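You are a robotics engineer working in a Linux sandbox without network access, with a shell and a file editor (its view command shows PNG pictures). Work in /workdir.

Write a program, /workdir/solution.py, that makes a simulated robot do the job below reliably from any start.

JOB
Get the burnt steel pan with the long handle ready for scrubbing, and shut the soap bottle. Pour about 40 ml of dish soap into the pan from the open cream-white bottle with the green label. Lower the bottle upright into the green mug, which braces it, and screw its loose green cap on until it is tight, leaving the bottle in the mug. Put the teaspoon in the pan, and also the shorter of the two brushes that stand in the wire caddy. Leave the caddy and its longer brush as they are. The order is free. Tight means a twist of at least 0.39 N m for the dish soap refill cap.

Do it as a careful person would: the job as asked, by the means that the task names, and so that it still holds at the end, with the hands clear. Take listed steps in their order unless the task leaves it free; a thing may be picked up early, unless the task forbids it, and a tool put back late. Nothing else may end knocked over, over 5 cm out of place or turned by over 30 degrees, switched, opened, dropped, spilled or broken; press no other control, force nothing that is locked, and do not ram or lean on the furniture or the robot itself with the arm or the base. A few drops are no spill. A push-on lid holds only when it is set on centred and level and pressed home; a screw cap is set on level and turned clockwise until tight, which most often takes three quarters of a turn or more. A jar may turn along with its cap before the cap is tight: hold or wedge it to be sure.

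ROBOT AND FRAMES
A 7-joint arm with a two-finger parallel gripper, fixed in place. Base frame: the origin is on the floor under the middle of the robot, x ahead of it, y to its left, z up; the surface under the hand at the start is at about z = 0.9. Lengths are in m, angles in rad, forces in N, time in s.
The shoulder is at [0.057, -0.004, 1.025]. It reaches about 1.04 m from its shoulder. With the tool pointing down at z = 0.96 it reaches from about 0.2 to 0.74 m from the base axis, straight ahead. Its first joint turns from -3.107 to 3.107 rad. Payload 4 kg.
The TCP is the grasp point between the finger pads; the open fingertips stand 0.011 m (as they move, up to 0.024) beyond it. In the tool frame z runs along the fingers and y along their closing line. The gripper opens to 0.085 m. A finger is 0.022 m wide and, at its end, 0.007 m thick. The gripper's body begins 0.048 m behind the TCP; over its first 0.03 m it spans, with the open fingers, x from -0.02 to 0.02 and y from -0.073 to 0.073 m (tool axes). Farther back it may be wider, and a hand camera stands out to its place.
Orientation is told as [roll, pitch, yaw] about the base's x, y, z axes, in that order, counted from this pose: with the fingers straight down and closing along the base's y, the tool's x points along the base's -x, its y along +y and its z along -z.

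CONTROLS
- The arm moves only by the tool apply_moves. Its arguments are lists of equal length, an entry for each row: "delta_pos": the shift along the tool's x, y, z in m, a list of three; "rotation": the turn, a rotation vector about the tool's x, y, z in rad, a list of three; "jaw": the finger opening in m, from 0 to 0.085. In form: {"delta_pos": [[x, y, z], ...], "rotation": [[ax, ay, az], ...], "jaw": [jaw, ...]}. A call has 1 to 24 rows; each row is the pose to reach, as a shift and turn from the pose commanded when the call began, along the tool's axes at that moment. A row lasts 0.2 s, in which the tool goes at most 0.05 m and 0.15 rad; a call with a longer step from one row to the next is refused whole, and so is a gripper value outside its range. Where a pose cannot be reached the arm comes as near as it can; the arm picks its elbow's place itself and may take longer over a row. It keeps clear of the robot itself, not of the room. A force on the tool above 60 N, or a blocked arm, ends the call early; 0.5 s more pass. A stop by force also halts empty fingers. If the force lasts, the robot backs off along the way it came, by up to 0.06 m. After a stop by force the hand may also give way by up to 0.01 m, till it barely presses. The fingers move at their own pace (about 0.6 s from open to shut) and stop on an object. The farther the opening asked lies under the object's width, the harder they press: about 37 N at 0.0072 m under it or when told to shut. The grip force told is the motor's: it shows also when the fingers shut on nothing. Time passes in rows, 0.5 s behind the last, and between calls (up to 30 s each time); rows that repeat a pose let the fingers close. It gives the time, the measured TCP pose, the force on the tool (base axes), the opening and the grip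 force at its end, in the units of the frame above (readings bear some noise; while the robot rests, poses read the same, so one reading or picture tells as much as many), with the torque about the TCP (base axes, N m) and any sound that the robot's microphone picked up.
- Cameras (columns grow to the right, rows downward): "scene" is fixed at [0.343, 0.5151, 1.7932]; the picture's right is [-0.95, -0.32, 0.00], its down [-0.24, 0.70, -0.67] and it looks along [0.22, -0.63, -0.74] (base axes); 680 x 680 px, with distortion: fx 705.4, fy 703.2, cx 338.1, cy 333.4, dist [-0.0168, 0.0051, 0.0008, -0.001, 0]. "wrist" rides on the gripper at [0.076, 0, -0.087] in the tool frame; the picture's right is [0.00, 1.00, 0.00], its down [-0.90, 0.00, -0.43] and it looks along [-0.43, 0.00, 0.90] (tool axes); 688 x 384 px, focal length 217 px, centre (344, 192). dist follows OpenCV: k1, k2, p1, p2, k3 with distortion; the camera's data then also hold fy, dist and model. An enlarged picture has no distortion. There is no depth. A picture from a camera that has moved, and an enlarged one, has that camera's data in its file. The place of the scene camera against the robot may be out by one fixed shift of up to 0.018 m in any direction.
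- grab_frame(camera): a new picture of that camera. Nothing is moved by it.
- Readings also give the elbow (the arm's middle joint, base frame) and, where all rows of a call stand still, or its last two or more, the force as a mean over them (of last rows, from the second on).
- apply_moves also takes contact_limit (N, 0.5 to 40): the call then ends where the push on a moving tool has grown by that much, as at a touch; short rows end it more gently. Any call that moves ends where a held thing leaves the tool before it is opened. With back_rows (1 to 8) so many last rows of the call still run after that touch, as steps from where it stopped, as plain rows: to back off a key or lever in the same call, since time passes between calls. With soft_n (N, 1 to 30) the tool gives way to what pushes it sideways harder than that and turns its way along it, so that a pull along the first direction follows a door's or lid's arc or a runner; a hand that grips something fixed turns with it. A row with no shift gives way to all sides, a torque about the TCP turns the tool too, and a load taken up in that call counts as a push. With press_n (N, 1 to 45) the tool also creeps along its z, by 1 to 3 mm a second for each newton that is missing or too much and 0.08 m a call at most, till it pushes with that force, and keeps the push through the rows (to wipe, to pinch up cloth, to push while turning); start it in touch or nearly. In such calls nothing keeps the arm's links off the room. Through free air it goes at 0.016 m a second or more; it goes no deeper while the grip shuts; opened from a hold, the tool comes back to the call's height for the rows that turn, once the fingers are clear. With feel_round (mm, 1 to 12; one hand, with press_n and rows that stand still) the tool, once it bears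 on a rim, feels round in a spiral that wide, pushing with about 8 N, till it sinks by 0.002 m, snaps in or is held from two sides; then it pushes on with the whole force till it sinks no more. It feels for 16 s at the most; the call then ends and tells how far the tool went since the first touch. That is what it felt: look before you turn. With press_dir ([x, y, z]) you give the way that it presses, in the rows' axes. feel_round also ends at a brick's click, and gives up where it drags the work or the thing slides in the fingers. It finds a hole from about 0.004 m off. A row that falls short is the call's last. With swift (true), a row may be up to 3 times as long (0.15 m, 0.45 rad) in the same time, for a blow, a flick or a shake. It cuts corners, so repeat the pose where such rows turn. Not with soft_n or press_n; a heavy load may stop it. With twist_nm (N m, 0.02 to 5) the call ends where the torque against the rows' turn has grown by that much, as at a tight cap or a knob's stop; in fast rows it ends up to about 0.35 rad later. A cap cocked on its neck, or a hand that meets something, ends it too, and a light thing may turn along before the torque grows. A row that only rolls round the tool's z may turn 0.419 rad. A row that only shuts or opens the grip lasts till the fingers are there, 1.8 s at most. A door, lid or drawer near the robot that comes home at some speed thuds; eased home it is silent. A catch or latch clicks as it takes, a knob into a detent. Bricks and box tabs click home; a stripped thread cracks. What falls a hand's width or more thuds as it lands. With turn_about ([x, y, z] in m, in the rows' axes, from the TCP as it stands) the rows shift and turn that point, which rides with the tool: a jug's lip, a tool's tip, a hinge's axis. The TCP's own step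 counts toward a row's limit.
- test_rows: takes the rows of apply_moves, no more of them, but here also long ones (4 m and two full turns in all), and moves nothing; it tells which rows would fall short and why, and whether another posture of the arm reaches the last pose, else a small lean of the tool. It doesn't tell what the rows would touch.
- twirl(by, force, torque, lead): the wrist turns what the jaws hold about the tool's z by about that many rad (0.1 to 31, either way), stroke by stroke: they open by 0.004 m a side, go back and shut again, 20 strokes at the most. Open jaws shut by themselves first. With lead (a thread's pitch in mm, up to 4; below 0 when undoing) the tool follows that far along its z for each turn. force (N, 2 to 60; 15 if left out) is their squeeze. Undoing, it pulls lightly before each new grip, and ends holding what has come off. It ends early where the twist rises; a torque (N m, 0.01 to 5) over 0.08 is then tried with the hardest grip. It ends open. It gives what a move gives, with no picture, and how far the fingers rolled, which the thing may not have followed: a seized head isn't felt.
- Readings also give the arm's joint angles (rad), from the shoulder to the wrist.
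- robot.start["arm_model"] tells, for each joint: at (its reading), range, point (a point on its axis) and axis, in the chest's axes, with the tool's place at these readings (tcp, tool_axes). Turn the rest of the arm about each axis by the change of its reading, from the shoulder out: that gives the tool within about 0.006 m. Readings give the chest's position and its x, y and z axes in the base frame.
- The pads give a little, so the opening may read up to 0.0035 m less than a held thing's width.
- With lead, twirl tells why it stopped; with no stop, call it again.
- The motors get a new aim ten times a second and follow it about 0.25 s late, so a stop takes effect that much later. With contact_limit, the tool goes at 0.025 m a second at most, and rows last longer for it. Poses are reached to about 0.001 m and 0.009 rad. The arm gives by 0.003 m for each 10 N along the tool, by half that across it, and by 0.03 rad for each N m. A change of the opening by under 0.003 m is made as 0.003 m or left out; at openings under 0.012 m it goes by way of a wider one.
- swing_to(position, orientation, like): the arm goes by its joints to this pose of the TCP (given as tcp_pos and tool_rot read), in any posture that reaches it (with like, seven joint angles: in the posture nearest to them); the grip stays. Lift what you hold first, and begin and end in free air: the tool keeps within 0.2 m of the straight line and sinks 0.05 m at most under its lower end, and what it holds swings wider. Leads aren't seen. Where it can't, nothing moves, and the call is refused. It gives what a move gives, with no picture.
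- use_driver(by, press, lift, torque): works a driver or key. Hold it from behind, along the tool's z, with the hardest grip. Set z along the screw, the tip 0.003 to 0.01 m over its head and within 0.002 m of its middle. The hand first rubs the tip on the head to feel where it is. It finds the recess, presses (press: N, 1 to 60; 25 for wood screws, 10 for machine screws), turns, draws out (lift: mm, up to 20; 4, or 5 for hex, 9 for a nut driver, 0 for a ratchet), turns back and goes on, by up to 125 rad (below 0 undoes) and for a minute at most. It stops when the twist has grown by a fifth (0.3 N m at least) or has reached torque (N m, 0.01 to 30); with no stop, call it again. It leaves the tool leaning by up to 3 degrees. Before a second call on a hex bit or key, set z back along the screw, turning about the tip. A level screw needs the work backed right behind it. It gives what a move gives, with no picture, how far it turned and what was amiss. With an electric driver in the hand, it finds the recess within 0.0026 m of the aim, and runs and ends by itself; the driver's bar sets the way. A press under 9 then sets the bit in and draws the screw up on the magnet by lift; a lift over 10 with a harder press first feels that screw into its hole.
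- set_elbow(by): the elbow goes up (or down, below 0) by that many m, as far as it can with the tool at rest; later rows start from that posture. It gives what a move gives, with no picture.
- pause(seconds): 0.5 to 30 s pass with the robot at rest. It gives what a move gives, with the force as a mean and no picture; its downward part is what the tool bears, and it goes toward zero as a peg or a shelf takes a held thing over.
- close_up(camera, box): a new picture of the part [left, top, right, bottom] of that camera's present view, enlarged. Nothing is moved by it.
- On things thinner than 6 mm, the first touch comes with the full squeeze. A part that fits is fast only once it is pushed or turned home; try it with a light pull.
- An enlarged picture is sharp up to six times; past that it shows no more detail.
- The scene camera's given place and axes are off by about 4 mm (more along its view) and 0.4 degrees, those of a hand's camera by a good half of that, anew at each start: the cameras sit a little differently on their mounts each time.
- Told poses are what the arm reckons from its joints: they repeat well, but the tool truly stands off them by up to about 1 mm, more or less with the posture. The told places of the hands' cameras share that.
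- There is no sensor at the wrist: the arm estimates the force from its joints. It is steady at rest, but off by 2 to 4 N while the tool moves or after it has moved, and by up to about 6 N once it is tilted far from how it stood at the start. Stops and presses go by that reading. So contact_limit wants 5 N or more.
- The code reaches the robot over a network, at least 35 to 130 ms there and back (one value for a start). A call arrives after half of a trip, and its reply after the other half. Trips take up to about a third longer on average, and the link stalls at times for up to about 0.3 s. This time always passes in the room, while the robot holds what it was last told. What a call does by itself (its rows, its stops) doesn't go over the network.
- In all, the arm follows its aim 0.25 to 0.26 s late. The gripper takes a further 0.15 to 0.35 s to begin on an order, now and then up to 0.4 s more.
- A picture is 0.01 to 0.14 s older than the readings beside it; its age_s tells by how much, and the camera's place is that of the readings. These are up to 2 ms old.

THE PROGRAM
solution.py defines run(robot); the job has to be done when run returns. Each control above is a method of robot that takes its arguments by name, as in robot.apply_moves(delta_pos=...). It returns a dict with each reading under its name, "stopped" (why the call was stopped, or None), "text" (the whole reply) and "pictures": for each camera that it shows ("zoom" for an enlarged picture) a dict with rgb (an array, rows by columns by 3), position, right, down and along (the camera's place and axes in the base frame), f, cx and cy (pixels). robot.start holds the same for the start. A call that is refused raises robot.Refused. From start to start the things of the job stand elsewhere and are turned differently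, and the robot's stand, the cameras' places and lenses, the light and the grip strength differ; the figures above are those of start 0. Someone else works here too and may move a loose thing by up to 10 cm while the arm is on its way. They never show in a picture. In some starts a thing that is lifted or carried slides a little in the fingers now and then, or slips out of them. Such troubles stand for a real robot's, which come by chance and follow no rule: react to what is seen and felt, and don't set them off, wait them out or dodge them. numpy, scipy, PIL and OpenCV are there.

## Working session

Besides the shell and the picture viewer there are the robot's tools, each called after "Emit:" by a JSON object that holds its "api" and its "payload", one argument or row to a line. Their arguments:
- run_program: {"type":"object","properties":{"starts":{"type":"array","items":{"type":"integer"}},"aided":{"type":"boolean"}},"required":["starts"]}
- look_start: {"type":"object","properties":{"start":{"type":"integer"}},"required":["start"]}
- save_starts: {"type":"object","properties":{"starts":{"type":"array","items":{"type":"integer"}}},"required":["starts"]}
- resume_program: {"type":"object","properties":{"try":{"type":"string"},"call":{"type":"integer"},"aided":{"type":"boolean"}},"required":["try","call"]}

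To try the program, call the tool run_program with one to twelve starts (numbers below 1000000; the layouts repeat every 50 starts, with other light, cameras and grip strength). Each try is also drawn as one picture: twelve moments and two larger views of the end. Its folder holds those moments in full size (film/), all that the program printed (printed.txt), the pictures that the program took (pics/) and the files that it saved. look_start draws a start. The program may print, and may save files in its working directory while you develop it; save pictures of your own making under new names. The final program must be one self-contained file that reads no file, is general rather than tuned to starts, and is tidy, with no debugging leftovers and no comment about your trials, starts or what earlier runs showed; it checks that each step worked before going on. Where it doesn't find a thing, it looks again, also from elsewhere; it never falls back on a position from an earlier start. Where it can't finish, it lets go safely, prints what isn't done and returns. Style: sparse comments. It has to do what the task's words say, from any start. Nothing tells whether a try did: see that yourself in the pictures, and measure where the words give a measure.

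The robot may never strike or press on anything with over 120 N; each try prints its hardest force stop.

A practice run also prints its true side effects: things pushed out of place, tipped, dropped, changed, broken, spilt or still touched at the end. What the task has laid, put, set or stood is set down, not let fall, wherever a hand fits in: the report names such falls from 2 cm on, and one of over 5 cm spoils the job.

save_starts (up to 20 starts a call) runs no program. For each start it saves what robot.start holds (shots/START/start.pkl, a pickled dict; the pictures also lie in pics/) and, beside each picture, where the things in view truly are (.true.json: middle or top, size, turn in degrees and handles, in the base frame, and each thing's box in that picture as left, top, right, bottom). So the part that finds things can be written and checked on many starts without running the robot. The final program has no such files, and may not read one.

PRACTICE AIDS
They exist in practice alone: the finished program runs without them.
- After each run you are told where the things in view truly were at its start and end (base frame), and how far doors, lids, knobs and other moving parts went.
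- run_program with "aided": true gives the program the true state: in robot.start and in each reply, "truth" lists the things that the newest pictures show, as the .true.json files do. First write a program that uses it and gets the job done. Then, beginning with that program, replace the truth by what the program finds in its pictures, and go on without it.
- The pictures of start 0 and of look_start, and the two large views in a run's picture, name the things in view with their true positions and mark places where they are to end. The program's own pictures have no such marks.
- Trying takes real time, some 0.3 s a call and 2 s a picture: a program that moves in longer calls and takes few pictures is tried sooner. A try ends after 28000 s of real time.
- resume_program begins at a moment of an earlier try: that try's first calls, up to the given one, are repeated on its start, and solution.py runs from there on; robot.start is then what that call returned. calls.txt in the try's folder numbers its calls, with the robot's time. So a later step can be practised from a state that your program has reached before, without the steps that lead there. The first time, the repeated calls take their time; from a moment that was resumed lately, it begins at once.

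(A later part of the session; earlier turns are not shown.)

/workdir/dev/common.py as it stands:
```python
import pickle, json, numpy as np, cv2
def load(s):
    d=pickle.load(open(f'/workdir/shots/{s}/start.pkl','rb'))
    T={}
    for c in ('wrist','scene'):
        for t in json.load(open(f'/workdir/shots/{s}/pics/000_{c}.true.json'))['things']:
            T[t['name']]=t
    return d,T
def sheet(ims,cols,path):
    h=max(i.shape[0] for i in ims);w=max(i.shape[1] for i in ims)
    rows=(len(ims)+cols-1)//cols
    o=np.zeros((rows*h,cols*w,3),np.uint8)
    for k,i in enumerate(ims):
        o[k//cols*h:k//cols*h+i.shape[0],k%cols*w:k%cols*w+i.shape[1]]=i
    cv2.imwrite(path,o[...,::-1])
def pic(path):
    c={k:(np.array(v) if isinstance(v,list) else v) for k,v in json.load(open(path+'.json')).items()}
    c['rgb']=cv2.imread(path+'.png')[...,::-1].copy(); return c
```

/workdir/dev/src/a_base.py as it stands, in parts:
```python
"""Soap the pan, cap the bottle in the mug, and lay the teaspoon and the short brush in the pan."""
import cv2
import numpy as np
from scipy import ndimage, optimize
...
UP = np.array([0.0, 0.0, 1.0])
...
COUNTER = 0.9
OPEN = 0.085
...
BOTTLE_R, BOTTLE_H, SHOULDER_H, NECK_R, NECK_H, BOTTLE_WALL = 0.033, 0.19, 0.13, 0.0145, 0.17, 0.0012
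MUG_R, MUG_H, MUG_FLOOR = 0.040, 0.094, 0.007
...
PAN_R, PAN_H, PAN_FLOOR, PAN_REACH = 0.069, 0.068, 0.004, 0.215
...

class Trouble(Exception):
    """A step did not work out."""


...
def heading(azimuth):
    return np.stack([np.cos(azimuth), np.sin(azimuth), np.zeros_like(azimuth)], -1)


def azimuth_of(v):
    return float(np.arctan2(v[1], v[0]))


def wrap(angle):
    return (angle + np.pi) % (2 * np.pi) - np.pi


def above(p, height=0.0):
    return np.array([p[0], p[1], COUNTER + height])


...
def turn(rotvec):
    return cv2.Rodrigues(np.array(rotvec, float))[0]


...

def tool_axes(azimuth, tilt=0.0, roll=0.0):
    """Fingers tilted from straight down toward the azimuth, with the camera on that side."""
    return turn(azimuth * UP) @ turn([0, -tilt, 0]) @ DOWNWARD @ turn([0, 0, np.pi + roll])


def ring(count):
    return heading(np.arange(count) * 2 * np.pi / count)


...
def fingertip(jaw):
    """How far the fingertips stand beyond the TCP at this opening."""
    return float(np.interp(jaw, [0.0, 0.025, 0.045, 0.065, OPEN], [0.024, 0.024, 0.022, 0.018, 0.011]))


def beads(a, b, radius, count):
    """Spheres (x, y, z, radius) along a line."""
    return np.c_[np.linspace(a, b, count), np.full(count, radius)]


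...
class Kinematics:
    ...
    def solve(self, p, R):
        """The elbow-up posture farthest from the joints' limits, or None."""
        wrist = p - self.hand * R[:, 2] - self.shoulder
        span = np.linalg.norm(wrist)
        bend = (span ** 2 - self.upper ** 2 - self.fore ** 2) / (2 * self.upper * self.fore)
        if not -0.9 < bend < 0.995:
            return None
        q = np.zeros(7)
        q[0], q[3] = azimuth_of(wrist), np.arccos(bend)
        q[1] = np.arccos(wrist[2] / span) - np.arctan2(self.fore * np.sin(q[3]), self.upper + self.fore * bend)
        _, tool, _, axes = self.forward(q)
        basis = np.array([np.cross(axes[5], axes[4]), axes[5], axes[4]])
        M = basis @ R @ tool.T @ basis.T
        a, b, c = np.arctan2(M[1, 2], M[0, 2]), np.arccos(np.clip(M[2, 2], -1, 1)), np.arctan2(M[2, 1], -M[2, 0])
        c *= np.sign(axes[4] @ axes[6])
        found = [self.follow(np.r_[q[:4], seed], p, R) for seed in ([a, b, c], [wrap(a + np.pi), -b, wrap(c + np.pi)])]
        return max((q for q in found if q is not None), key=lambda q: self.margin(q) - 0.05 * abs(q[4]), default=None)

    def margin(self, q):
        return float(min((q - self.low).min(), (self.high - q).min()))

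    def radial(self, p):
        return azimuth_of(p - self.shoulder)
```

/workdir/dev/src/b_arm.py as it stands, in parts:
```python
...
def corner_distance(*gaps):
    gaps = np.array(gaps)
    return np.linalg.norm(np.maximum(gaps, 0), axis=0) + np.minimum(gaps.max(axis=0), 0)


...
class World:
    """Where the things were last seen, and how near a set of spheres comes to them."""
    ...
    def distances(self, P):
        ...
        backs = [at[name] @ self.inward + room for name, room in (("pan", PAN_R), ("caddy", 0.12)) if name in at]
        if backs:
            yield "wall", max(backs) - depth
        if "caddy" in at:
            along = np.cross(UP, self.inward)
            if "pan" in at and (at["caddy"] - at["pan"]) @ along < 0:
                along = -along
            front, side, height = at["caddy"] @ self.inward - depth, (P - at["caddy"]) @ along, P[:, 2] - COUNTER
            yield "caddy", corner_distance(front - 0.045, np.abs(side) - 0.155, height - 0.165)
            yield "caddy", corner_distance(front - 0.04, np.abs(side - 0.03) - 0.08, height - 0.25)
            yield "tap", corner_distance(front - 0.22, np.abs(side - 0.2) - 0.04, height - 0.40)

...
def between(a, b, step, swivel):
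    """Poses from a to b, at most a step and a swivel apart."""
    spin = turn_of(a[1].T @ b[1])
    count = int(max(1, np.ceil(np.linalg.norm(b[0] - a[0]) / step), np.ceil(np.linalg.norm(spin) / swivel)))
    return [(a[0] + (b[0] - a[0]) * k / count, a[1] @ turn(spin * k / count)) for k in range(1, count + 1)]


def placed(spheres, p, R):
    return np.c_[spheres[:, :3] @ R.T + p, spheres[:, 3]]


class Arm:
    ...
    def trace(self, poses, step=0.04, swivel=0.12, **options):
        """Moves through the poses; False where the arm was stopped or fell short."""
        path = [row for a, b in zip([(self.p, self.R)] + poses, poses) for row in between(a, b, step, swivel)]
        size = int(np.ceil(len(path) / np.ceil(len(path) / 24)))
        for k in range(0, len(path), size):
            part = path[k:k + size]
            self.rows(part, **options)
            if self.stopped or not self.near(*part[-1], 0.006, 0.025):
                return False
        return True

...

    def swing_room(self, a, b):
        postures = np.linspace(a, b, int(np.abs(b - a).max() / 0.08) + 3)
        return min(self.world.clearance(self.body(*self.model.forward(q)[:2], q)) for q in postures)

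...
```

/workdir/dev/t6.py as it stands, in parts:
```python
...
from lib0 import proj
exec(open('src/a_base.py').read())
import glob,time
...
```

View /workdir/view/a.png

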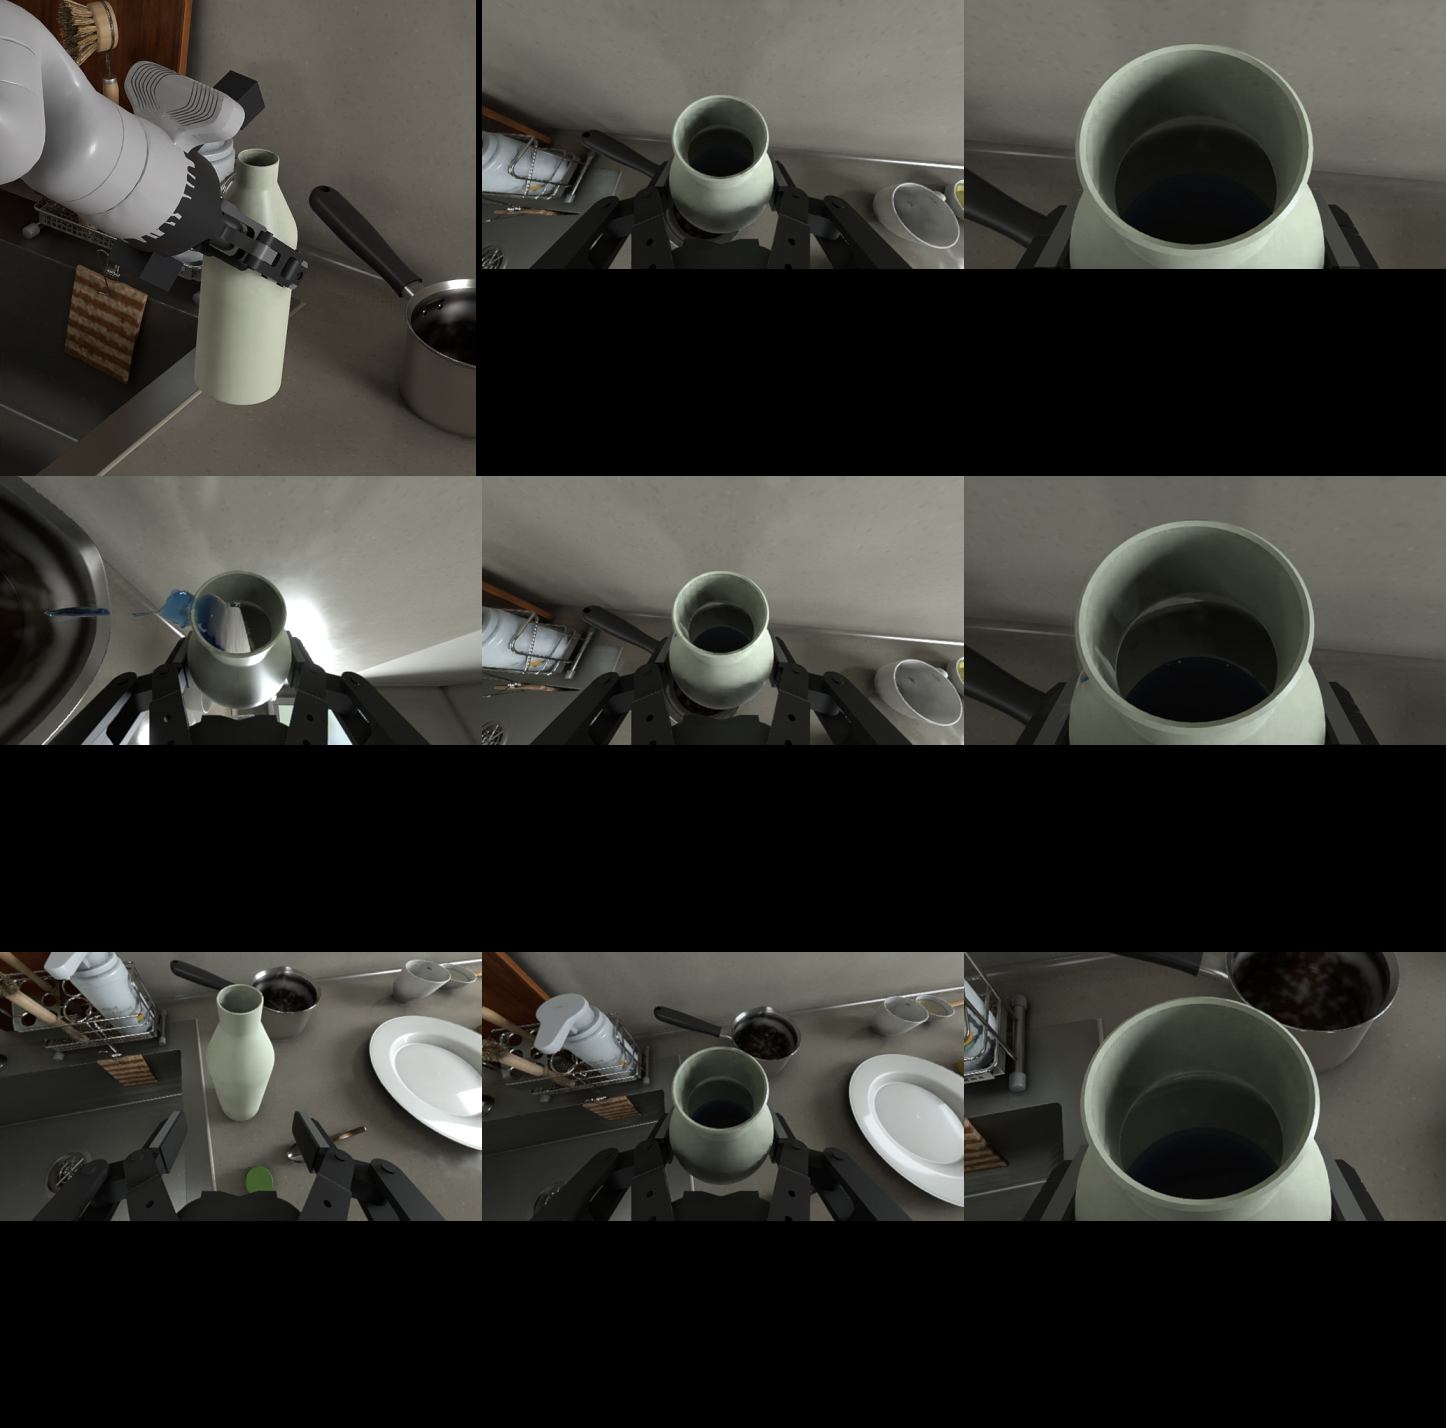

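```bash
cd /workdir/dev/src; python3 - <<'E'
import re
s=open('a_base.py').read()
s=s.replace('''        """The elbow-up posture farthest from the joints' limits, or None."""''','''        """An elbow-up posture, with the wrist bent downward where its joints have room for that, or None."""''')
s=s.replace('''        return max((q for q in found if q is not None), key=lambda q: self.margin(q) - 0.05 * abs(q[4]), default=None)
''','''        return max((q for q in found if q is not None), default=None,
                   key=lambda q: min((self.high - np.abs(q))[4::2].min(), 0.6) + 0.1 * (q[5] > 0))
''')
s=s.replace('''def tool_axes(''','''def turn_between(a, b):
    axis = np.cross(a, b)
    return turn(axis * np.arctan2(np.linalg.norm(axis), a @ b) / (np.linalg.norm(axis) + 1e-12))


def tool_axes(''')
open('a_base.py','w').write(s)
s=open('b_arm.py').read()
s=s.replace('''def placed(spheres''','''def through(poses, step, swivel):
    return poses[:1] + [pose for a, b in zip(poses, poses[1:]) for pose in between(a, b, step, swivel)]


def placed(spheres''')
s=s.replace('''        path = [row for a, b in zip([(self.p, self.R)] + poses, poses) for row in between(a, b, step, swivel)]
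''','''        path = through([(self.p, self.R)] + poses, step, swivel)[1:]
''')
s=s.replace('''    def swing_room(''','''    def choose(self, options, skip=(), jaw=None, onward=False, need=0.003, enough=0.03):
        """Of (cost, poses, label) options, the poses and label with most room and ease for the arm."""
        best, chosen = -np.inf, None
        for cost, poses, label in sorted(options, key=lambda option: option[0]):
            if 2.0 - cost <= best:
                break
            path = through([(self.p, self.R)] * onward + poses, 0.06, 0.25)[onward:]
            room, postures = self.room(path, skip, jaw, self.q if onward else None)
            if room < need:
                continue
            ease = min(min(self.model.margin(q) + 0.1, abs(q[5])) for q in postures)
            rating = np.sqrt(min(room / enough, 1.0)) + min(ease / 0.35, 1.0) - cost
            if rating > best:
                best, chosen = rating, (poses, label)
        if chosen is None:
            raise Trouble("there is no room for the hand")
        return chosen

    def swing_room(''')
open('b_arm.py','w').write(s)
E
cat > f_plan.py <<'E'


class Hold:
    """Where the mouth of the held bottle is and how its axis runs, in the tool's axes."""

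    SQUARE = tool_axes(0.0, BOTTLE_TILT).T @ UP

    def __init__(self, mouth, axis):
        self.mouth, self.axis = mouth, axis
        self.foot = mouth - BOTTLE_H * axis

    def spheres(self):
        edge = self.foot + 0.006 * self.axis + (BOTTLE_R - 0.006) * ring(8) @ turn_between(UP, self.axis).T
        return np.vstack([beads(self.foot + BOTTLE_R * self.axis, self.foot + SHOULDER_H * self.axis, BOTTLE_R, 6),
                          beads(self.mouth - 0.035 * self.axis, self.mouth - 0.01 * self.axis, 0.018, 2),
                          np.c_[edge, np.full(8, 0.007)]])

    def upright(self, foot, azimuth):
        R = tool_axes(azimuth, BOTTLE_TILT) @ turn_between(self.axis, self.SQUARE)
        return foot - R @ self.foot, R

    def tipped(self, pan, azimuth, side, angle):
        """The bottle rolled to one side, with its lip over the pan and its body clear of the rim."""
        level = self.upright(pan, azimuth)[1]
        sideways = side * heading(azimuth + np.pi / 2)
        R = turn(-side * angle * heading(azimuth)) @ level
        body = min(BOTTLE_H * np.cos(angle), (0.075 + 0.0185 * np.cos(angle)) / np.tan(angle + 1e-6))
        lip = above(pan, max(0.155, PAN_H + 0.02 + 0.0185 * np.sin(angle) + body + 0.025 * np.cos(angle)))
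        return lip - 0.012 * sideways - R @ (self.mouth + NECK_R * level.T @ sideways), R


class Planner:
    """Picks the poses of each grasp and placement for things where they were last seen."""

    def __init__(self, arm, world):
        self.arm, self.world, self.radial = arm, world, arm.model.radial

    def bottle_grasp(self):
        foot = self.world.at["bottle"]
        grasp = foot + BOTTLE_GRIP_H * UP
        options = []
        for offset in np.arange(-2.0, 2.01, 0.2):
            azimuth = self.radial(foot) + offset
            R = tool_axes(azimuth, BOTTLE_TILT)
            ready = grasp - 0.08 * heading(azimuth) + 0.02 * UP
            q = self.arm.model.solve(ready, R)
            if q is not None:
                options.append((0.1 * abs(abs(offset) - 0.7) + 0.6 * (q[5] < 0),
                                [(ready, R), (grasp, R), (above(grasp, BOTTLE_GRIP_H + CARRY_H), R)], None))
        return self.arm.choose(options, skip=("bottle",), jaw=OPEN)[0]

    def carries(self, hold, goal, azimuth):
        """Ways to carry the upright bottle to above the goal, turning sooner or later on the way."""
        start, facing = self.arm.p + self.arm.R @ hold.foot, azimuth_of(self.arm.R[:, 2])
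        first, last = wrap(facing - self.radial(start)), wrap(azimuth - self.radial(goal))
        for gone, turned in ((0.5, 0.5), (0.15, 0.65), (0.9, 0.15)):
            half = above(start + gone * (goal - start), CARRY_H)
            yield [hold.upright(half, self.radial(half) + first + turned * (last - first)),
                   hold.upright(above(goal, CARRY_H), azimuth)]

    def pour(self, hold):
        """The way to the pan, and the azimuth and side to pour with."""
        pan = self.world.at["pan"]
        now = wrap(azimuth_of(self.arm.R[:, 2]) - self.radial(self.arm.p))
        options = []
        for offset in np.arange(-1.2, 1.21, 0.2):
            azimuth = self.radial(pan) + offset
            for side in (-1, 1):
                roll = [hold.tipped(pan, azimuth, side, angle) for angle in np.linspace(0, STEEPEST, 8)]
                if self.arm.room(roll[1::3], ("bottle",))[0] > 0.003:
                    options += [(0.05 * abs(offset - now) + 0.01 * k, way + roll, (azimuth, side))
                                for k, way in enumerate(self.carries(hold, pan, azimuth))]
        poses, label = self.arm.choose(options, skip=("bottle",), onward=True)
        return poses[:2], label

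    def into_mug(self, hold):
        """The way to above the mug, and the azimuth there."""
        mug = self.world.at["mug"]
        options = []
        for offset in np.arange(-2.1, 2.11, 0.3):
            azimuth = self.radial(mug) + offset
            p, R = hold.upright(above(mug, MUG_FLOOR), azimuth)
            down = [(p, R), (p - 0.06 * heading(azimuth) + 0.03 * UP, R)]
            options += [(0.1 * abs(abs(offset) - 1.3) + 0.01 * k, way + down, azimuth)
                        for k, way in enumerate(self.carries(hold, mug, azimuth))]
        poses, azimuth = self.arm.choose(options, skip=("bottle", "mug", "counter", "cap", "spoon"), onward=True)
        return poses[:2], azimuth

    def cap_grasp(self):
        cap = self.world.at["cap"]
        options = []
        for offset in np.arange(-2.4, 2.41, 0.3):
            for tilt in (0.0, 0.2, -0.2, 0.4, -0.4, 0.6):
                R = tool_axes(self.radial(cap) + offset, tilt)
                grasp = cap + (0.0105 + 0.005 * abs(tilt)) * UP - (0.0165 - 0.008 * abs(tilt)) * R[:, 2]
                options.append((0.03 * abs(offset) + 0.8 * abs(tilt), [(grasp - 0.06 * R[:, 2], R), (grasp, R)], None))
        return self.arm.choose(options, skip=("cap", "counter"), jaw=CAP_JAW, enough=0.02)[0]

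    def rod_grasp(self, name, point, way, jaw):
        """Across a rod that lies on the counter, by preference with the camera on the side that way points to."""
        options = []
        for flip in (0.0, np.pi):
            for tilt in (0.0, 0.2, -0.2, 0.4):
                for lean in (0.0, 0.2, -0.2):
                    R = turn(lean * heading(way)) @ tool_axes(way + flip, tilt)
                    lift = 0.0015 + 0.011 * abs(np.sin(tilt)) + (0.007 + jaw / 2) * abs(np.sin(lean))
                    grasp = above(point, lift) - fingertip(0.0) * R[:, 2]
                    options.append((0.08 * flip + 0.8 * abs(tilt) + 0.2 * (tilt < 0) + 3.0 * abs(lean),
                                    [(grasp - 0.07 * R[:, 2], R), (grasp, R)], None))
        return self.arm.choose(options, skip=(name, "counter"), jaw=jaw, enough=0.02)[0]

    def lay(self, end, along, slope, aside, jaw):
        """Poses that stand a held rod's end on the pan's floor, with the rod sloping up toward the far rim."""
        pan = self.world.at["pan"]
        options = []
        for offset in np.arange(-0.9, 0.91, 0.15):
            azimuth = self.radial(pan) + offset
            for steeper in (0.0, 0.1, 0.2):
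                R = tool_axes(azimuth, slope + steeper) @ turn_between(along, np.array([1.0, 0.0, 0.0]))
                spot = above(pan, PAN_FLOOR) - np.sqrt(0.047 ** 2 - aside ** 2) * heading(azimuth)
                p = spot + aside * heading(azimuth + np.pi / 2) - R @ end
                options.append((0.15 * abs(offset) + 2.0 * steeper, [(p + 0.09 * UP, R), (p, R)], None))
        return self.arm.choose(options, skip=("counter",), jaw=jaw, enough=0.015)[0]
E
python3 - <<'E'
s=open('/workdir/dev/src/a_base.py').read()
s=s.replace('''

class Trouble''','''
BOTTLE_GRIP_H, BOTTLE_TILT, CARRY_H, STEEPEST = 0.118, 0.9, 0.125, 1.72
CAP_JAW, SPOON_JAW, BRUSH_JAW = 0.052, 0.03, 0.045


class Trouble''',1)
open('/workdir/dev/src/a_base.py','w').write(s)
E
cd ..; cat > tplan.py <<'E'
import sys,time
from common import *
exec(''.join(open('src/'+f).read() for f in ('a_base.py','b_arm.py','c_cam.py','f_plan.py')))
def setup(s,rng=None):
    d,T=load(s)
    class Rb: start=d
    W=World();a=Arm(Rb,W)
    g=lambda n:np.array(T[n]['centre']);y=lambda n:np.radians(T[n]['yaw'])
    br=g('coconut fibre pot brush');n=y('coconut fibre pot brush')-np.radians(130)
    W.inward=heading(n);left=np.cross(UP,W.inward)
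    W.at=dict(bottle=above(g('dish soap refill bottle')),mug=above(g('used mug')-0.019*heading(y('used mug'))),pan=above(g('burnt milk pan')-0.075*heading(y('burnt milk pan'))),spoon=above(g('used teaspoon')),caddy=above(br+0.01*W.inward-0.006*left),cap=above(br-0.283*W.inward-0.285*left))
    W.facing=dict(mug=y('used mug'),pan=y('burnt milk pan'),spoon=y('used teaspoon'))
    return W,a
def goto(a,poses,skip,jaw=None,onward=True):
    path=through([(a.p,a.R)]*onward+poses,0.04,0.12)[onward:]
    r,Q=a.room(path,skip,jaw,a.q if onward else None)
    if Q is None: return 'LOST'
    a.q=Q[-1];a.p,a.R=poses[-1]
    return '%3d/%.2f/%.2f'%(r*1000,min(a.model.margin(q) for q in Q),np.abs(Q[:,5]).min())
if __name__=='__main__':
  for s in range(int(sys.argv[1]),int(sys.argv[2])):
    W,a=setup(s);P=Planner(a,W);o=[];t=time.time()
    try:
        g=P.bottle_grasp();o+=['g %.1f'%wrap(azimuth_of(g[0][1][:,2])-P.radial(g[1][0])),goto(a,g,('bottle',),OPEN,False)]
        H=Hold(0.072*Hold.SQUARE,Hold.SQUARE);a.load=H.spheres();a.width=0.065
        w,(az,sd)=P.pour(H);o+=['| p %.1f %d'%(wrap(az-P.radial(W.at['pan'])),sd),goto(a,w,('bottle',))]
        roll=[H.tipped(W.at['pan'],az,sd,x) for x in np.linspace(0,STEEPEST,12)];o+=[goto(a,roll+roll[::-1]+w[-1:],('bottle',))]
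        w,az=P.into_mug(H);o+=['| m %.1f'%wrap(az-P.radial(W.at['mug'])),goto(a,w,('bottle',))]
        a.load=None;W.at['bottle']=above(W.at['mug'],MUG_FLOOR)
        g=P.cap_grasp();o+=['| c %.1f'%np.arccos(-g[0][1][2,2]+-1e-9),goto(a,g,('cap','counter'),CAP_JAW,False)]
        f=W.facing['spoon'];g=P.rod_grasp('spoon',W.at['spoon']-0.01*heading(f),f+np.pi,SPOON_JAW);R=g[0][1]
        o+=['| s %.1f %d'%(np.arccos(-R[2,2]-1e-9),R[:,0]@heading(f)>0),goto(a,g,('spoon','counter'),SPOON_JAW,False)]
        al=R.T@heading(f);al*=np.sign(al[0])
        g=P.lay(np.array([0,0,0.02])-0.08*al,al,0.6,-0.02,0.022);o+=[goto(a,g,('counter',),0.022,False)]
        g=P.lay(np.array([-0.078,0,0.012]),np.array([1.,0,0]),0.5,0.01,0.035);o+=['| b %.1f'%np.arccos(-g[0][1][2,2]),goto(a,g,('counter',),0.035,False)]
    except Trouble as e: o+=['FAIL',e]
    print(s,*o,'%.0fs'%(time.time()-t))
E
(python3 tplan.py 0 25 > /tmp/p1 2>&1 &  python3 tplan.py 25 50 > /tmp/p2 2>&1; wait); cat /tmp/p1 /tmp/p2
```

```text
0 g 0.8  66/0.48/0.95 | p 0.8 -1  55/0.77/1.10  21/0.27/1.13 | m 1.2  29/0.33/1.20 | c 0.0  62/0.84/1.00 | s 0.0 0  50/0.57/1.28  11/0.95/0.62 | b 0.5   6/0.76/0.80 2s
1 g 0.8 101/0.62/0.93 | p 0.8 -1  55/0.85/1.11  22/0.28/1.11 | m 1.2  29/0.25/1.18 | c 0.0 115/0.79/0.99 | s 0.0 0  92/0.49/1.06  11/1.02/0.58 | b 0.5   6/0.85/0.76 2s
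2 g 0.8  91/0.62/0.93 | p 0.8 -1  55/0.84/1.12  22/0.28/1.12 | m 1.2  29/0.49/1.17 | c 0.0 108/0.79/0.99 | s 0.0 0  90/0.72/1.13  11/1.03/0.58 | b 0.5   6/0.85/0.76 2s
3 g 0.8  98/0.74/0.92 | p -0.2 1  35/0.99/0.47  14/0.75/0.50 | m 1.2  29/0.39/0.36 | c 0.0  23/0.76/0.97 | s 0.0 0   8/0.82/0.99  11/0.76/0.72 | b 0.5   6/0.36/1.08 1s
4 g 0.8  95/0.67/0.92 | p 0.8 -1  55/0.67/1.12  22/0.25/1.15 | m 1.2  29/0.36/1.21 | c 0.0  21/0.79/0.99 | s 0.0 0  89/0.76/1.09  11/0.86/0.65 | b 0.5   6/0.63/0.87 1s
5 g 0.8  93/0.65/0.92 | p 0.8 -1  55/0.86/1.11  22/0.28/1.10 | m 1.2  29/0.30/1.18 | c 0.0  21/0.76/0.98 | s 0.0 0  72/0.66/1.01  11/1.08/0.55 | b 0.5   6/0.92/0.73 1s
6 g 0.8  69/0.91/0.93 | p 0.8 -1  55/0.77/1.14  21/0.27/1.13 | m 1.2  29/0.26/1.19 | c 0.0  57/0.84/1.01 | s 0.0 0  69/0.73/1.12  11/0.95/0.62 | b 0.5   6/0.76/0.80 1s
7 g 0.8  75/0.72/0.92 | p 0.8 -1  55/0.85/1.12  22/0.28/1.11 | m 1.2  29/0.24/1.18 | c 0.0 102/0.79/0.99 | s 0.0 0  53/0.64/1.22  11/1.02/0.58 | b 0.5   6/0.85/0.76 2s
8 g 0.8  58/0.83/0.92 | p 0.8 -1  56/0.77/1.13  21/0.27/1.13 | m 1.2  29/0.44/1.19 | c 0.0  85/0.83/1.00 | s 0.0 0  77/0.74/1.11  11/0.95/0.62 | b 0.5   6/0.76/0.80 2s
9 g 0.8  81/0.81/0.92 | p 0.8 -1  56/0.80/1.12  22/0.27/1.12 | m 1.2  29/0.32/1.20 | c 0.0  29/0.79/0.99 | s 0.0 0  82/0.81/1.03  11/0.97/0.60 | b 0.5   6/0.79/0.79 1s
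10 g 0.8  61/0.75/0.92 | p 0.8 -1  55/0.84/1.12  22/0.28/1.12 | m 1.2  29/0.51/1.18 | c 0.0  22/0.79/0.99 | s 0.0 0  50/0.78/0.98  11/1.02/0.58 | b 0.5   6/0.85/0.76 1s
11 g 0.8  92/0.71/0.92 | p 0.8 -1  55/0.63/1.12  22/0.25/1.16 | m 1.2  29/0.28/1.21 | c 0.0 110/0.83/1.04 | s 0.0 0  26/0.49/1.36  11/0.83/0.67 | b 0.5   6/0.61/0.86 2s
12 g 0.8  98/0.85/0.92 | p 0.2 -1  55/0.88/0.72  22/0.81/0.64 | m 1.2  29/0.51/0.66 | c 0.0  64/0.82/1.06 | s 0.0 0  72/0.74/1.11  11/0.40/0.84 | b 0.6   8/0.44/0.82 1s
13 g 0.8  72/0.73/0.92 | p 0.8 -1  55/0.84/1.12  22/0.28/1.12 | m 1.2  29/0.39/1.18 | c 0.0  57/0.79/0.99 | s 0.0 0 108/0.72/1.13  11/1.03/0.58 | b 0.5   6/0.86/0.76 1s
14 g 0.8  96/0.68/0.92 | p 0.6 -1  55/0.66/1.03  22/0.43/0.97 | m 1.2  29/0.49/1.04 | c 0.0  40/0.82/1.06 | s 0.0 1  75/0.63/1.22  11/0.57/0.78 | b 0.6   8/0.61/0.75 1s
15 g 0.8  68/0.77/0.92 | p -0.2 1  56/1.03/0.48  22/0.76/0.51 | m 1.2  29/0.43/0.40 | c 0.0  54/0.82/1.06 | s 0.0 0  74/0.69/1.16  11/0.75/0.70 | b 0.5   6/0.51/0.90 1s
16 g 0.8  44/0.49/0.95 | p 0.8 -1  55/0.82/1.11  22/0.28/1.10 | m 1.2  29/0.36/1.18 | c 0.0  83/0.76/0.98 | s 0.0 0  54/0.67/1.19  11/1.07/0.56 | b 0.5   6/0.90/0.74 2s
17 g 0.8  78/0.77/0.92 | p -0.2 1  55/1.01/0.46  22/0.73/0.48 | m 1.2  29/0.44/0.39 | c 0.4  18/0.40/1.45 | s 0.0 1 111/0.69/1.17  11/0.79/0.75 | b 0.5   6/0.68/0.83 1s
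18 g 0.8  87/0.67/0.92 | p 0.8 -1  55/0.85/1.12  22/0.28/1.11 | m 1.2  29/0.31/1.19 | c 0.0  75/0.79/0.99 | s 0.0 0 109/0.75/1.10  11/1.02/0.58 | b 0.5   6/0.85/0.76 1s
19 g 0.8  49/0.85/0.97 | p 0.6 -1  41/0.82/1.03  22/0.42/0.93 | m 1.2  29/0.45/1.01 | c 0.0  82/0.76/0.98 | s 0.0 0  69/0.77/1.08  11/0.71/0.74 | b 0.5   6/0.40/1.02 1s
20 g 0.8  55/0.56/0.94 | p 0.8 -1  56/0.86/1.11  22/0.28/1.10 | m 1.2  29/0.37/1.18 | c 0.0  24/0.76/0.98 | s 0.0 0  44/0.56/0.98  11/1.08/0.56 | b 0.5   6/0.92/0.73 1s
21 g 0.8  93/0.63/0.93 | p -0.2 1  55/0.90/0.46  22/0.75/0.51 | m 1.2  29/0.33/0.37 | c 0.0  48/0.79/0.99 | s 0.0 0  53/0.76/1.09  11/0.77/0.69 | b 0.5   6/0.53/0.89 1s
22 g 0.8  82/0.74/0.92 FAIL there is no room for the hand 0s
23 g 0.8  89/0.61/0.93 | p 0.8 -1  55/0.77/1.12  21/0.27/1.13 | m 1.2  29/0.36/1.19 | c 0.0 109/0.84/1.01 | s 0.0 0  41/0.51/1.33  11/0.95/0.62 | b 0.5   6/0.76/0.80 1s
24 g 0.8  81/0.61/0.93 | p 0.8 -1  55/0.84/1.12  22/0.28/1.12 | m 1.2  29/0.41/1.19 | c 0.0  60/0.79/0.99 | s 0.0 0  81/0.19/1.13  11/1.02/0.58 | b 0.5   6/0.85/0.76 2s
25 g 0.8  71/0.91/0.93 | p -0.2 1  55/0.90/0.56  22/0.81/0.59 | m 1.2  29/0.44/0.41 | c 0.0  37/0.82/1.06 | s 0.0 0  42/0.21/1.13  10/0.37/0.86 | b 0.6   8/0.48/0.80 1s
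26 g 0.8  89/0.65/0.92 | p 0.8 -1  56/0.84/1.12  22/0.28/1.12 | m 1.2  29/0.45/1.18 | c 0.0 117/0.79/0.99 | s 0.0 0  65/0.67/1.18  11/1.02/0.58 | b 0.5   6/0.85/0.76 2s
27 g 0.8  94/0.61/0.93 | p 0.8 -1  55/0.86/1.12  22/0.28/1.11 | m 1.2  29/0.37/1.17 | c 0.0  56/0.76/0.97 | s 0.0 0  93/0.54/1.09  11/1.08/0.55 | b 0.5   6/0.92/0.73 2s
28 g 0.8  52/0.75/0.92 | p 0.8 -1  56/0.86/1.12  22/0.28/1.11 | m 1.2  29/0.39/1.18 | c 0.0 115/0.76/0.98 | s 0.0 0  46/0.62/1.23  11/1.08/0.55 | b 0.5   6/0.92/0.73 1s
29 g 0.8  72/0.69/0.92 | p 0.8 -1  55/0.86/1.12  22/0.28/1.11 | m 1.2  29/0.37/1.18 | c 0.2  21/0.62/1.24 | s 0.0 0  32/0.58/1.27  11/1.08/0.55 | b 0.5   6/0.92/0.73 2s
30 g 0.8  99/0.62/0.93 | p 0.8 -1  56/0.84/1.12  22/0.28/1.12 | m 1.2  29/0.46/1.18 | c 0.0  69/0.79/0.99 | s 0.0 0  78/0.71/1.14  11/1.02/0.58 | b 0.5   6/0.85/0.76 2s
31 g 0.8  73/0.70/0.92 | p 0.8 -1  55/0.86/1.12  22/0.28/1.11 | m 1.2  29/0.50/1.18 | c 0.0  36/0.76/0.97 | s 0.0 0  57/0.82/1.02  11/1.08/0.55 | b 0.5   6/0.92/0.73 2s
32 g 0.8  97/0.88/0.92 | p -0.2 1  46/0.88/0.55   8/0.81/0.60 | m 1.2  29/0.52/0.44 | c 0.0 116/0.80/1.08 | s 0.0 0 100/0.43/1.40   9/0.33/0.88 | b 0.6   8/0.45/0.81 1s
33 g 0.8  61/0.55/0.94 FAIL there is no room for the hand 1s
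34 g 0.8  47/0.60/0.93 | p 0.8 -1  56/0.85/1.12  22/0.28/1.11 | m 1.2  29/0.47/1.19 | c 0.0  99/0.79/0.99 | s 0.0 0  45/0.39/1.13  11/1.04/0.57 | b 0.5   6/0.88/0.75 2s
35 g 0.8  94/0.91/0.93 | p 0.6 1  51/0.78/1.03  17/0.68/0.03 | m 1.2  29/0.49/0.99 | c 0.0  69/0.75/1.13 | s 0.0 0 110/0.31/1.49  11/0.67/0.76 | b 0.5   6/0.44/0.93 1s
36 g 0.8  71/0.68/0.92 | p 0.8 -1  55/0.63/1.12  22/0.25/1.16 | m 1.2  29/0.40/1.22 | c 0.0  40/0.83/1.04 | s 0.0 0  62/0.69/1.16  11/0.83/0.67 | b 0.5   6/0.61/0.86 2s
37 g 0.8  81/0.45/0.96 | p 0.6 -1  24/0.76/0.98  21/0.42/0.94 | m 1.2  24/0.25/1.00 | c 0.0  59/0.76/0.97 | s 0.0 0  67/0.79/1.05  11/0.70/0.72 | b 0.6   8/0.70/0.73 3s
38 g 0.8  37/0.81/0.92 | p 0.6 -1  55/0.61/1.05  22/0.44/0.99 | m 1.2  29/0.51/1.06 | c 0.0 125/0.82/1.06 | s 0.2 0  19/0.24/1.56   5/0.98/0.35 | b 0.6   8/0.55/0.78 2s
39 g 0.8 101/0.89/0.92 | p 0.6 -1  48/0.56/1.05  22/0.43/1.00 | m 1.2  29/0.33/1.05 | c 0.0  21/0.83/1.04 | s 0.0 0  81/0.78/1.07  11/0.45/0.82 | b 0.6   8/0.49/0.80 1s
40 g 0.8  60/0.91/0.93 | p -0.2 1  55/1.01/0.52  22/0.78/0.54 | m 1.2  29/0.46/0.41 | c 0.0  79/0.80/1.08 | s 0.0 1  24/0.75/1.10  11/0.65/0.74 | b 0.5   6/0.35/0.96 1s
41 g 0.8 101/0.81/0.92 | p 0.6 -1  55/0.63/1.05  22/0.44/0.98 | m 1.2  29/0.51/1.06 | c 0.0 116/0.83/1.04 | s 0.0 0  99/0.57/1.28  11/0.44/0.92 | b 0.6   8/0.57/0.77 1s
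42 g 0.8  59/0.55/0.94 | p 0.8 -1  55/0.86/1.12  22/0.28/1.10 | m 1.2  29/0.38/1.18 | c 0.0  19/0.76/0.98 | s 0.0 0 102/0.77/1.08  11/1.08/0.55 | b 0.5   6/0.92/0.73 1s
43 g 0.8  99/0.82/0.92 | p 0.6 -1  55/0.51/1.06  22/0.35/1.01 | m 1.2  29/0.42/1.05 | c 0.0 135/0.82/1.06 | s 0.0 0 104/0.51/1.33   9/0.30/0.88 | b 0.6   8/0.43/0.82 1s
44 g 0.8  58/0.91/0.93 FAIL there is no room for the hand 0s
45 g 0.8  77/0.80/0.92 | p 0.8 -1  55/0.77/1.12  21/0.27/1.13 | m 1.2  29/0.49/1.20 | c 0.0 125/0.84/1.01 | s 0.0 0  69/0.40/1.19  11/0.95/0.62 | b 0.5   6/0.76/0.80 1s
46 g 0.8  96/0.73/0.92 | p -0.2 1  46/0.99/0.48  22/0.76/0.52 | m 1.2  29/0.45/0.39 | c 0.0  63/0.79/0.99 | s 0.0 0  56/0.60/1.25  11/0.72/0.71 | b 0.5   6/0.46/0.92 1s
47 g 0.8  93/0.55/0.94 | p 0.8 -1  56/0.86/1.12  22/0.28/1.10 | m 1.2  29/0.45/1.17 | c 0.0 132/0.76/0.98 | s 0.0 0  30/0.56/1.29  11/1.08/0.55 | b 0.5   6/0.92/0.73 1s
48 g 0.8  93/0.61/0.93 | p 0.8 -1  55/0.62/1.11  22/0.24/1.16 | m 1.2  29/0.34/1.21 | c 0.0 108/0.83/1.04 | s 0.0 0 107/0.24/1.17  11/0.82/0.67 | b 0.5   6/0.60/0.86 1s
49 g 0.8  90/0.59/0.93 | p 0.8 -1  55/0.77/1.12  21/0.27/1.13 | m 1.2  29/0.27/1.19 | c 0.0  31/0.84/1.01 | s 0.0 0  82/0.77/1.08  11/0.95/0.62 | b 0.5   6/0.76/0.80 1s
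```

```bash
cd /workdir/dev; python3 - <<'E'
s=open('src/f_plan.py').read()
s=s.replace("def tipped(self, pan, azimuth, side, angle):","def tipped(self, pan, azimuth, side, higher, angle):")
s=s.replace("lip = above(pan, max(0.155, PAN_H","lip = above(pan, max(0.155 + higher, PAN_H")
s=s.replace('''        """The way to the pan, and the azimuth and side to pour with."""''','''        """The way to the pan, and the azimuth, side and extra height to pour with."""''')
s=s.replace('''            for side in (-1, 1):
                roll = [hold.tipped(pan, azimuth, side, angle) for angle in np.linspace(0, STEEPEST, 8)]
                if self.arm.room(roll[1::3], ("bottle",))[0] > 0.003:
                    options += [(0.05 * abs(offset - now) + 0.01 * k, way + roll, (azimuth, side))
''','''            for side, higher in itertools.product((-1, 1), (0.0, 0.02, 0.05)):
                roll = [hold.tipped(pan, azimuth, side, higher, angle) for angle in np.linspace(0, STEEPEST, 13)]
                if self.arm.room(roll[::-4], ("bottle",))[0] > 0.003:
                    options += [(0.05 * abs(offset - now) + 0.01 * k + 8 * higher, way + roll, (azimuth, side, higher))
''')
open('src/f_plan.py','w').write(s)
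s=open('src/a_base.py').read()
s=s.replace("import cv2\n","import itertools\n\nimport cv2\n",1)
open('src/a_base.py','w').write(s)
s=open('tplan.py').read()
s=s.replace("w,(az,sd)=P.pour(H);o+=['| p %.1f %d'%(wrap(az-P.radial(W.at['pan'])),sd)","w,(az,sd,hi)=P.pour(H);o+=['| p %.1f %d %.2f'%(wrap(az-P.radial(W.at['pan'])),sd,hi)").replace("az,sd,x)","az,sd,hi,x)")
s=s.replace("range(int(sys.argv[1]),int(sys.argv[2]))","eval(sys.argv[1])")
open('tplan.py','w').write(s)
E
python3 tplan.py 3,22,32,33,35,44; python3 - <<'E'
import sys; sys.path.insert(0,'/workdir/dev')
from tplan import *
o=[]
for s in range(50):
    W,a=setup(s);c=a.robot.start['pictures']['scene'];p=np.array(c['position']);al=np.array(c['along']);aim=p+al*(0.9-p[2])/al[2]
    z=a.model.radial(aim);o.append([wrap(a.model.radial(W.at[n])-z) for n in ('caddy','pan','bottle','mug')])
o=np.array(o);print(o.min(0).round(2),o.mean(0).round(2),o.max(0).round(2))
E
```

```text
3 g 0.8  98/0.74/0.92 | p -0.2 1 0.00  35/0.99/0.47  14/0.75/0.50 | m 1.2  29/0.39/0.36 | c 0.0  23/0.76/0.97 | s 0.0 0   8/0.82/0.99  11/0.76/0.72 | b 0.5   6/0.36/1.08 2s
22 g 0.8  82/0.74/0.92 FAIL there is no room for the hand 1s
32 g 0.8  97/0.88/0.92 | p -0.2 1 0.00  46/0.88/0.55   8/0.81/0.60 | m 1.2  29/0.52/0.44 | c 0.0 116/0.80/1.08 | s 0.0 0 100/0.43/1.40   9/0.33/0.88 | b 0.6   8/0.45/0.81 2s
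33 g 0.8  61/0.55/0.94 FAIL there is no room for the hand 1s
35 g 0.8  94/0.91/0.93 | p 0.6 1 0.00  51/0.78/1.03  17/0.68/0.03 | m 1.2  29/0.49/0.99 | c 0.0  69/0.75/1.13 | s 0.0 0 110/0.31/1.49  11/0.67/0.76 | b 0.5   6/0.44/0.93 2s
44 g 0.8  58/0.91/0.93 | p -0.2 1 0.02  55/1.04/0.51   2/0.78/0.52 | m 1.2  29/0.33/0.38 | c 0.0  53/0.83/1.04 | s 0.0 1  83/0.63/1.22  10/0.67/0.75 | b 0.5   6/0.45/0.92 2s
[-0.23 -0.75 -0.78 -1.53] [ 0.09 -0.4  -0.39 -0.86] [0.72 0.23 0.34 0.19]
```

```bash
cd /workdir/dev; python3 - <<'E'
from tplan import *
for s in (22,):
    W,a=setup(s);P=Planner(a,W);H=Hold(0.072*Hold.SQUARE,Hold.SQUARE);a.load=H.spheres();a.width=0.065
    print(W.at,W.facing)
    for off in (-0.6,-0.2,0.2,0.6):
      for side in (-1,1):
        for hi in (0,0.05):
            o=[]
            for ang in (0,0.6,1.2,1.72):
                p,R=H.tipped(W.at['pan'],P.radial(W.at['pan'])+off,side,hi,ang);q=a.model.solve(p,R)
                S=a.body(p,R,q);m=min((round(float((d-S[:,3]).min()),3),n) for n,d in W.distances(S[:,:3]) if n!='bottle')
                o.append((m,None if q is None else round(a.model.margin(q),2)))
            print(off,side,hi,o)
E
```

```text
{'bottle': array([ 0.636, -0.03 ,  0.9  ]), 'mug': array([ 0.29521985, -0.04397025,  0.9       ]), 'pan': array([ 0.8118598 , -0.02755904,  0.9       ]), 'spoon': array([ 0.562, -0.2  ,  0.9  ]), 'caddy': array([0.773, 0.229, 0.9  ]), 'cap': array([ 0.48, -0.05,  0.9 ])} {'mug': np.float64(-2.705260340591211), 'pan': np.float64(-1.4486232791552935), 'spoon': np.float64(0.7853981633974483)}
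-0.6 -1 0 [((0.029, 'wall'), 0.89), ((-0.032, 'caddy'), 1.18), ((-0.07, 'caddy'), 0.9), ((-0.062, 'wall'), 0.84)]
-0.6 -1 0.05 [((0.029, 'wall'), 0.89), ((-0.032, 'caddy'), 1.18), ((-0.06, 'wall'), 0.94), ((-0.062, 'wall'), 0.86)]
-0.6 1 0 [((0.045, 'pan'), 1.09), ((0.036, 'pan'), 0.8), ((-0.02, 'caddy'), 0.56), ((-0.032, 'caddy'), 0.39)]
-0.6 1 0.05 [((0.045, 'pan'), 1.09), ((0.036, 'pan'), 0.8), ((0.006, 'caddy'), 0.54), ((-0.01, 'caddy'), 0.39)]
-0.2 -1 0 [((0.042, 'wall'), 1.19), ((-0.05, 'caddy'), 1.09), ((-0.087, 'caddy'), 0.74), ((-0.014, 'caddy'), 0.56)]
-0.2 -1 0.05 [((0.042, 'wall'), 1.19), ((-0.05, 'caddy'), 1.09), ((-0.045, 'caddy'), 0.86), ((0.003, 'wall'), 0.6)]
-0.2 1 0 [((0.045, 'pan'), 1.24), ((0.017, 'pan'), 1.19), ((-0.005, 'caddy'), 0.98), ((-0.007, 'caddy'), 0.7)]
-0.2 1 0.05 [((0.045, 'pan'), 1.24), ((0.017, 'pan'), 1.19), ((0.033, 'caddy'), 0.99), ((0.002, 'caddy'), 0.73)]
0.2 -1 0 [((0.042, 'caddy'), 1.24), ((-0.05, 'caddy'), 1.19), ((-0.086, 'caddy'), 0.98), ((-0.014, 'caddy'), 0.69)]
0.2 -1 0.05 [((0.042, 'caddy'), 1.24), ((-0.05, 'caddy'), 1.19), ((-0.045, 'caddy'), 0.99), ((0.004, 'caddy'), 0.73)]
0.2 1 0 [((0.043, 'wall'), 1.19), ((0.007, 'pan'), 1.09), ((-0.012, 'pan'), 0.74), ((0.016, 'wall'), 0.56)]
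0.2 1 0.05 [((0.043, 'wall'), 1.19), ((0.007, 'pan'), 1.09), ((0.017, 'wall'), 0.85), ((0.016, 'wall'), 0.59)]
0.6 -1 0 [((0.045, 'pan'), 1.09), ((-0.03, 'caddy'), 0.8), ((-0.039, 'caddy'), 0.56), ((-0.011, 'caddy'), 0.39)]
0.6 -1 0.05 [((0.045, 'pan'), 1.09), ((-0.03, 'caddy'), 0.8), ((-0.03, 'caddy'), 0.54), ((0.023, 'caddy'), 0.39)]
0.6 1 0 [((0.032, 'wall'), 0.89), ((-0.019, 'wall'), 1.18), ((-0.049, 'wall'), 0.9), ((-0.051, 'wall'), 0.84)]
0.6 1 0.05 [((0.032, 'wall'), 0.89), ((-0.019, 'wall'), 1.18), ((-0.049, 'wall'), 0.94), ((-0.051, 'wall'), 0.86)]
```

```bash
cd /workdir/dev; python3 - <<'E'
s=open('src/f_plan.py').read()
a=s.index("    def tipped(");b=s.index("class Planner")
s=s[:a]+'''    def tipped(self, spot, azimuth, side, angle):
        """The bottle rolled to one side, with its lip as near to the spot as the pan's rim lets it come."""
        level = self.upright(spot, azimuth)[1]
        R = turn(-side * angle * heading(azimuth)) @ level
        body = min(BOTTLE_H * np.cos(angle), (0.075 + 0.0185 * np.cos(angle)) / np.tan(angle + 1e-6))
        height = max(spot[2] - COUNTER, PAN_H + 0.02 + 0.0185 * np.sin(angle) + body + 0.03 * np.cos(angle))
        lip = self.mouth + side * NECK_R * level.T @ heading(azimuth + np.pi / 2)
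        return above(spot, height) - R @ lip, R


'''+s[b:]
a=s.index("    def pour(");b=s.index("    def into_mug")
s=s[:a]+'''    def pour(self, hold, steepest):
        """The way to the pan, and the lip's spot, the azimuth and the side to pour with."""
        pan = self.world.at["pan"]
        now = wrap(azimuth_of(self.arm.R[:, 2]) - self.radial(self.arm.p))
        options = []
        for offset, side, shy in itertools.product(np.arange(-1.2, 1.21, 0.2), (-1, 1), (0.0, 0.5, 1.0)):
            azimuth = self.radial(pan) + offset
            spot = (above(pan, 0.155 + 0.045 * shy) - 0.02 * shy * heading(azimuth)
                    - side * (0.012 + 0.014 * shy) * heading(azimuth + np.pi / 2))
            roll = [hold.tipped(spot, azimuth, side, angle) for angle in np.linspace(0, steepest, 13)]
            if self.arm.room(roll[::-4], ("bottle",))[0] > 0.003:
                options += [(0.05 * abs(offset - now) + 0.01 * k + 0.25 * shy, way + roll, (spot, azimuth, side))
                            for k, way in enumerate(self.carries(hold, spot, azimuth))]
        poses, label = self.arm.choose(options, skip=("bottle",), onward=True, enough=0.022)
        return poses[:2], label

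'''+s[b:]
open('src/f_plan.py','w').write(s)
s=open('src/b_arm.py').read()
s=s.replace('''            yield "caddy", corner_distance(front - 0.045, np.abs(side) - 0.155, height - 0.165)
''','''            for reach, half, top in ((0.04, 0.155, 0.095), (0.012, 0.142, 0.165), (0.045, 0.12, 0.165)):
                yield "caddy", corner_distance(front - reach, np.abs(side) - half, height - top)
''')
open('src/b_arm.py','w').write(s)
s=open('tplan.py').read()
s=s.replace("w,(az,sd,hi)=P.pour(H)","w,(sp,az,sd)=P.pour(H,1.62)").replace(",sd,hi)",",sd,sp[2])").replace("H.tipped(W.at['pan'],az,sd,hi,x)","H.tipped(sp,az,sd,x)").replace("STEEPEST","1.62")
open('tplan.py','w').write(s)
E
python3 tplan.py 3,22,32,33,35,44,37,19,0
```

```text
3 g 0.8  98/0.74/0.92 | p -0.2 1 1.05  39/1.00/0.47  21/0.79/0.51 | m 1.2  29/0.39/0.37 | c 0.0  23/0.76/0.97 | s 0.0 0   8/0.82/0.99  11/0.76/0.72 | b 0.5   6/0.36/1.08 1s
22 g 0.8  82/0.74/0.92 | p -0.2 1 1.08  55/0.98/0.44  18/0.78/0.46 | m 1.2  29/0.27/0.36 | c 0.0  69/0.76/0.98 | s 0.0 0  85/0.70/1.15  11/0.88/0.67 | b 0.5   6/0.72/0.82 1s
32 g 0.8  97/0.88/0.92 | p -0.2 1 1.05  50/0.90/0.55  21/0.85/0.62 | m 1.2  29/0.52/0.45 | c 0.0 116/0.80/1.08 | s 0.0 0 100/0.43/1.40   9/0.33/0.88 | b 0.6   8/0.45/0.81 1s
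33 g 0.8  61/0.55/0.94 | p -0.4 1 1.10  56/0.76/0.37   5/0.62/0.60 | m -1.2  29/0.54/0.74 | c 0.0 157/0.76/0.98 | s 0.0 0  42/0.37/1.45  11/0.84/0.67 | b 0.5   6/0.53/0.97 2s
35 g 0.8  94/0.91/0.93 | p 0.8 -1 1.10  52/0.73/1.13  24/0.24/1.17 | m 1.2  29/0.49/1.19 | c 0.0  69/0.75/1.13 | s 0.0 0 110/0.31/1.49  11/0.67/0.76 | b 0.5   6/0.44/0.93 2s
44 g 0.8  58/0.91/0.93 | p -0.2 1 1.05  55/1.04/0.51  21/0.81/0.54 | m 1.2  29/0.33/0.38 | c 0.0  53/0.83/1.04 | s 0.0 1  83/0.63/1.22  10/0.67/0.75 | b 0.5   6/0.45/0.92 1s
37 g 0.8  81/0.45/0.96 | p 0.6 -1 1.05  25/0.76/0.97  21/0.44/0.95 | m 1.2  24/0.25/0.98 | c 0.0  59/0.76/0.97 | s 0.0 0  67/0.79/1.05  11/0.70/0.72 | b 0.6   8/0.70/0.73 2s
19 g 0.8  49/0.85/0.97 | p 0.6 -1 1.05  45/0.87/1.00  21/0.44/0.94 | m 1.2  29/0.45/0.99 | c 0.0  82/0.76/0.98 | s 0.0 0  69/0.77/1.08  11/0.71/0.74 | b 0.5   6/0.40/1.02 1s
0 g 0.8  66/0.48/0.95 | p 0.8 -1 1.05  55/0.81/1.10  21/0.27/1.14 | m 1.2  29/0.33/1.18 | c 0.0  62/0.84/1.00 | s 0.0 0  50/0.57/1.28  11/0.95/0.62 | b 0.5   6/0.76/0.80 1s
```

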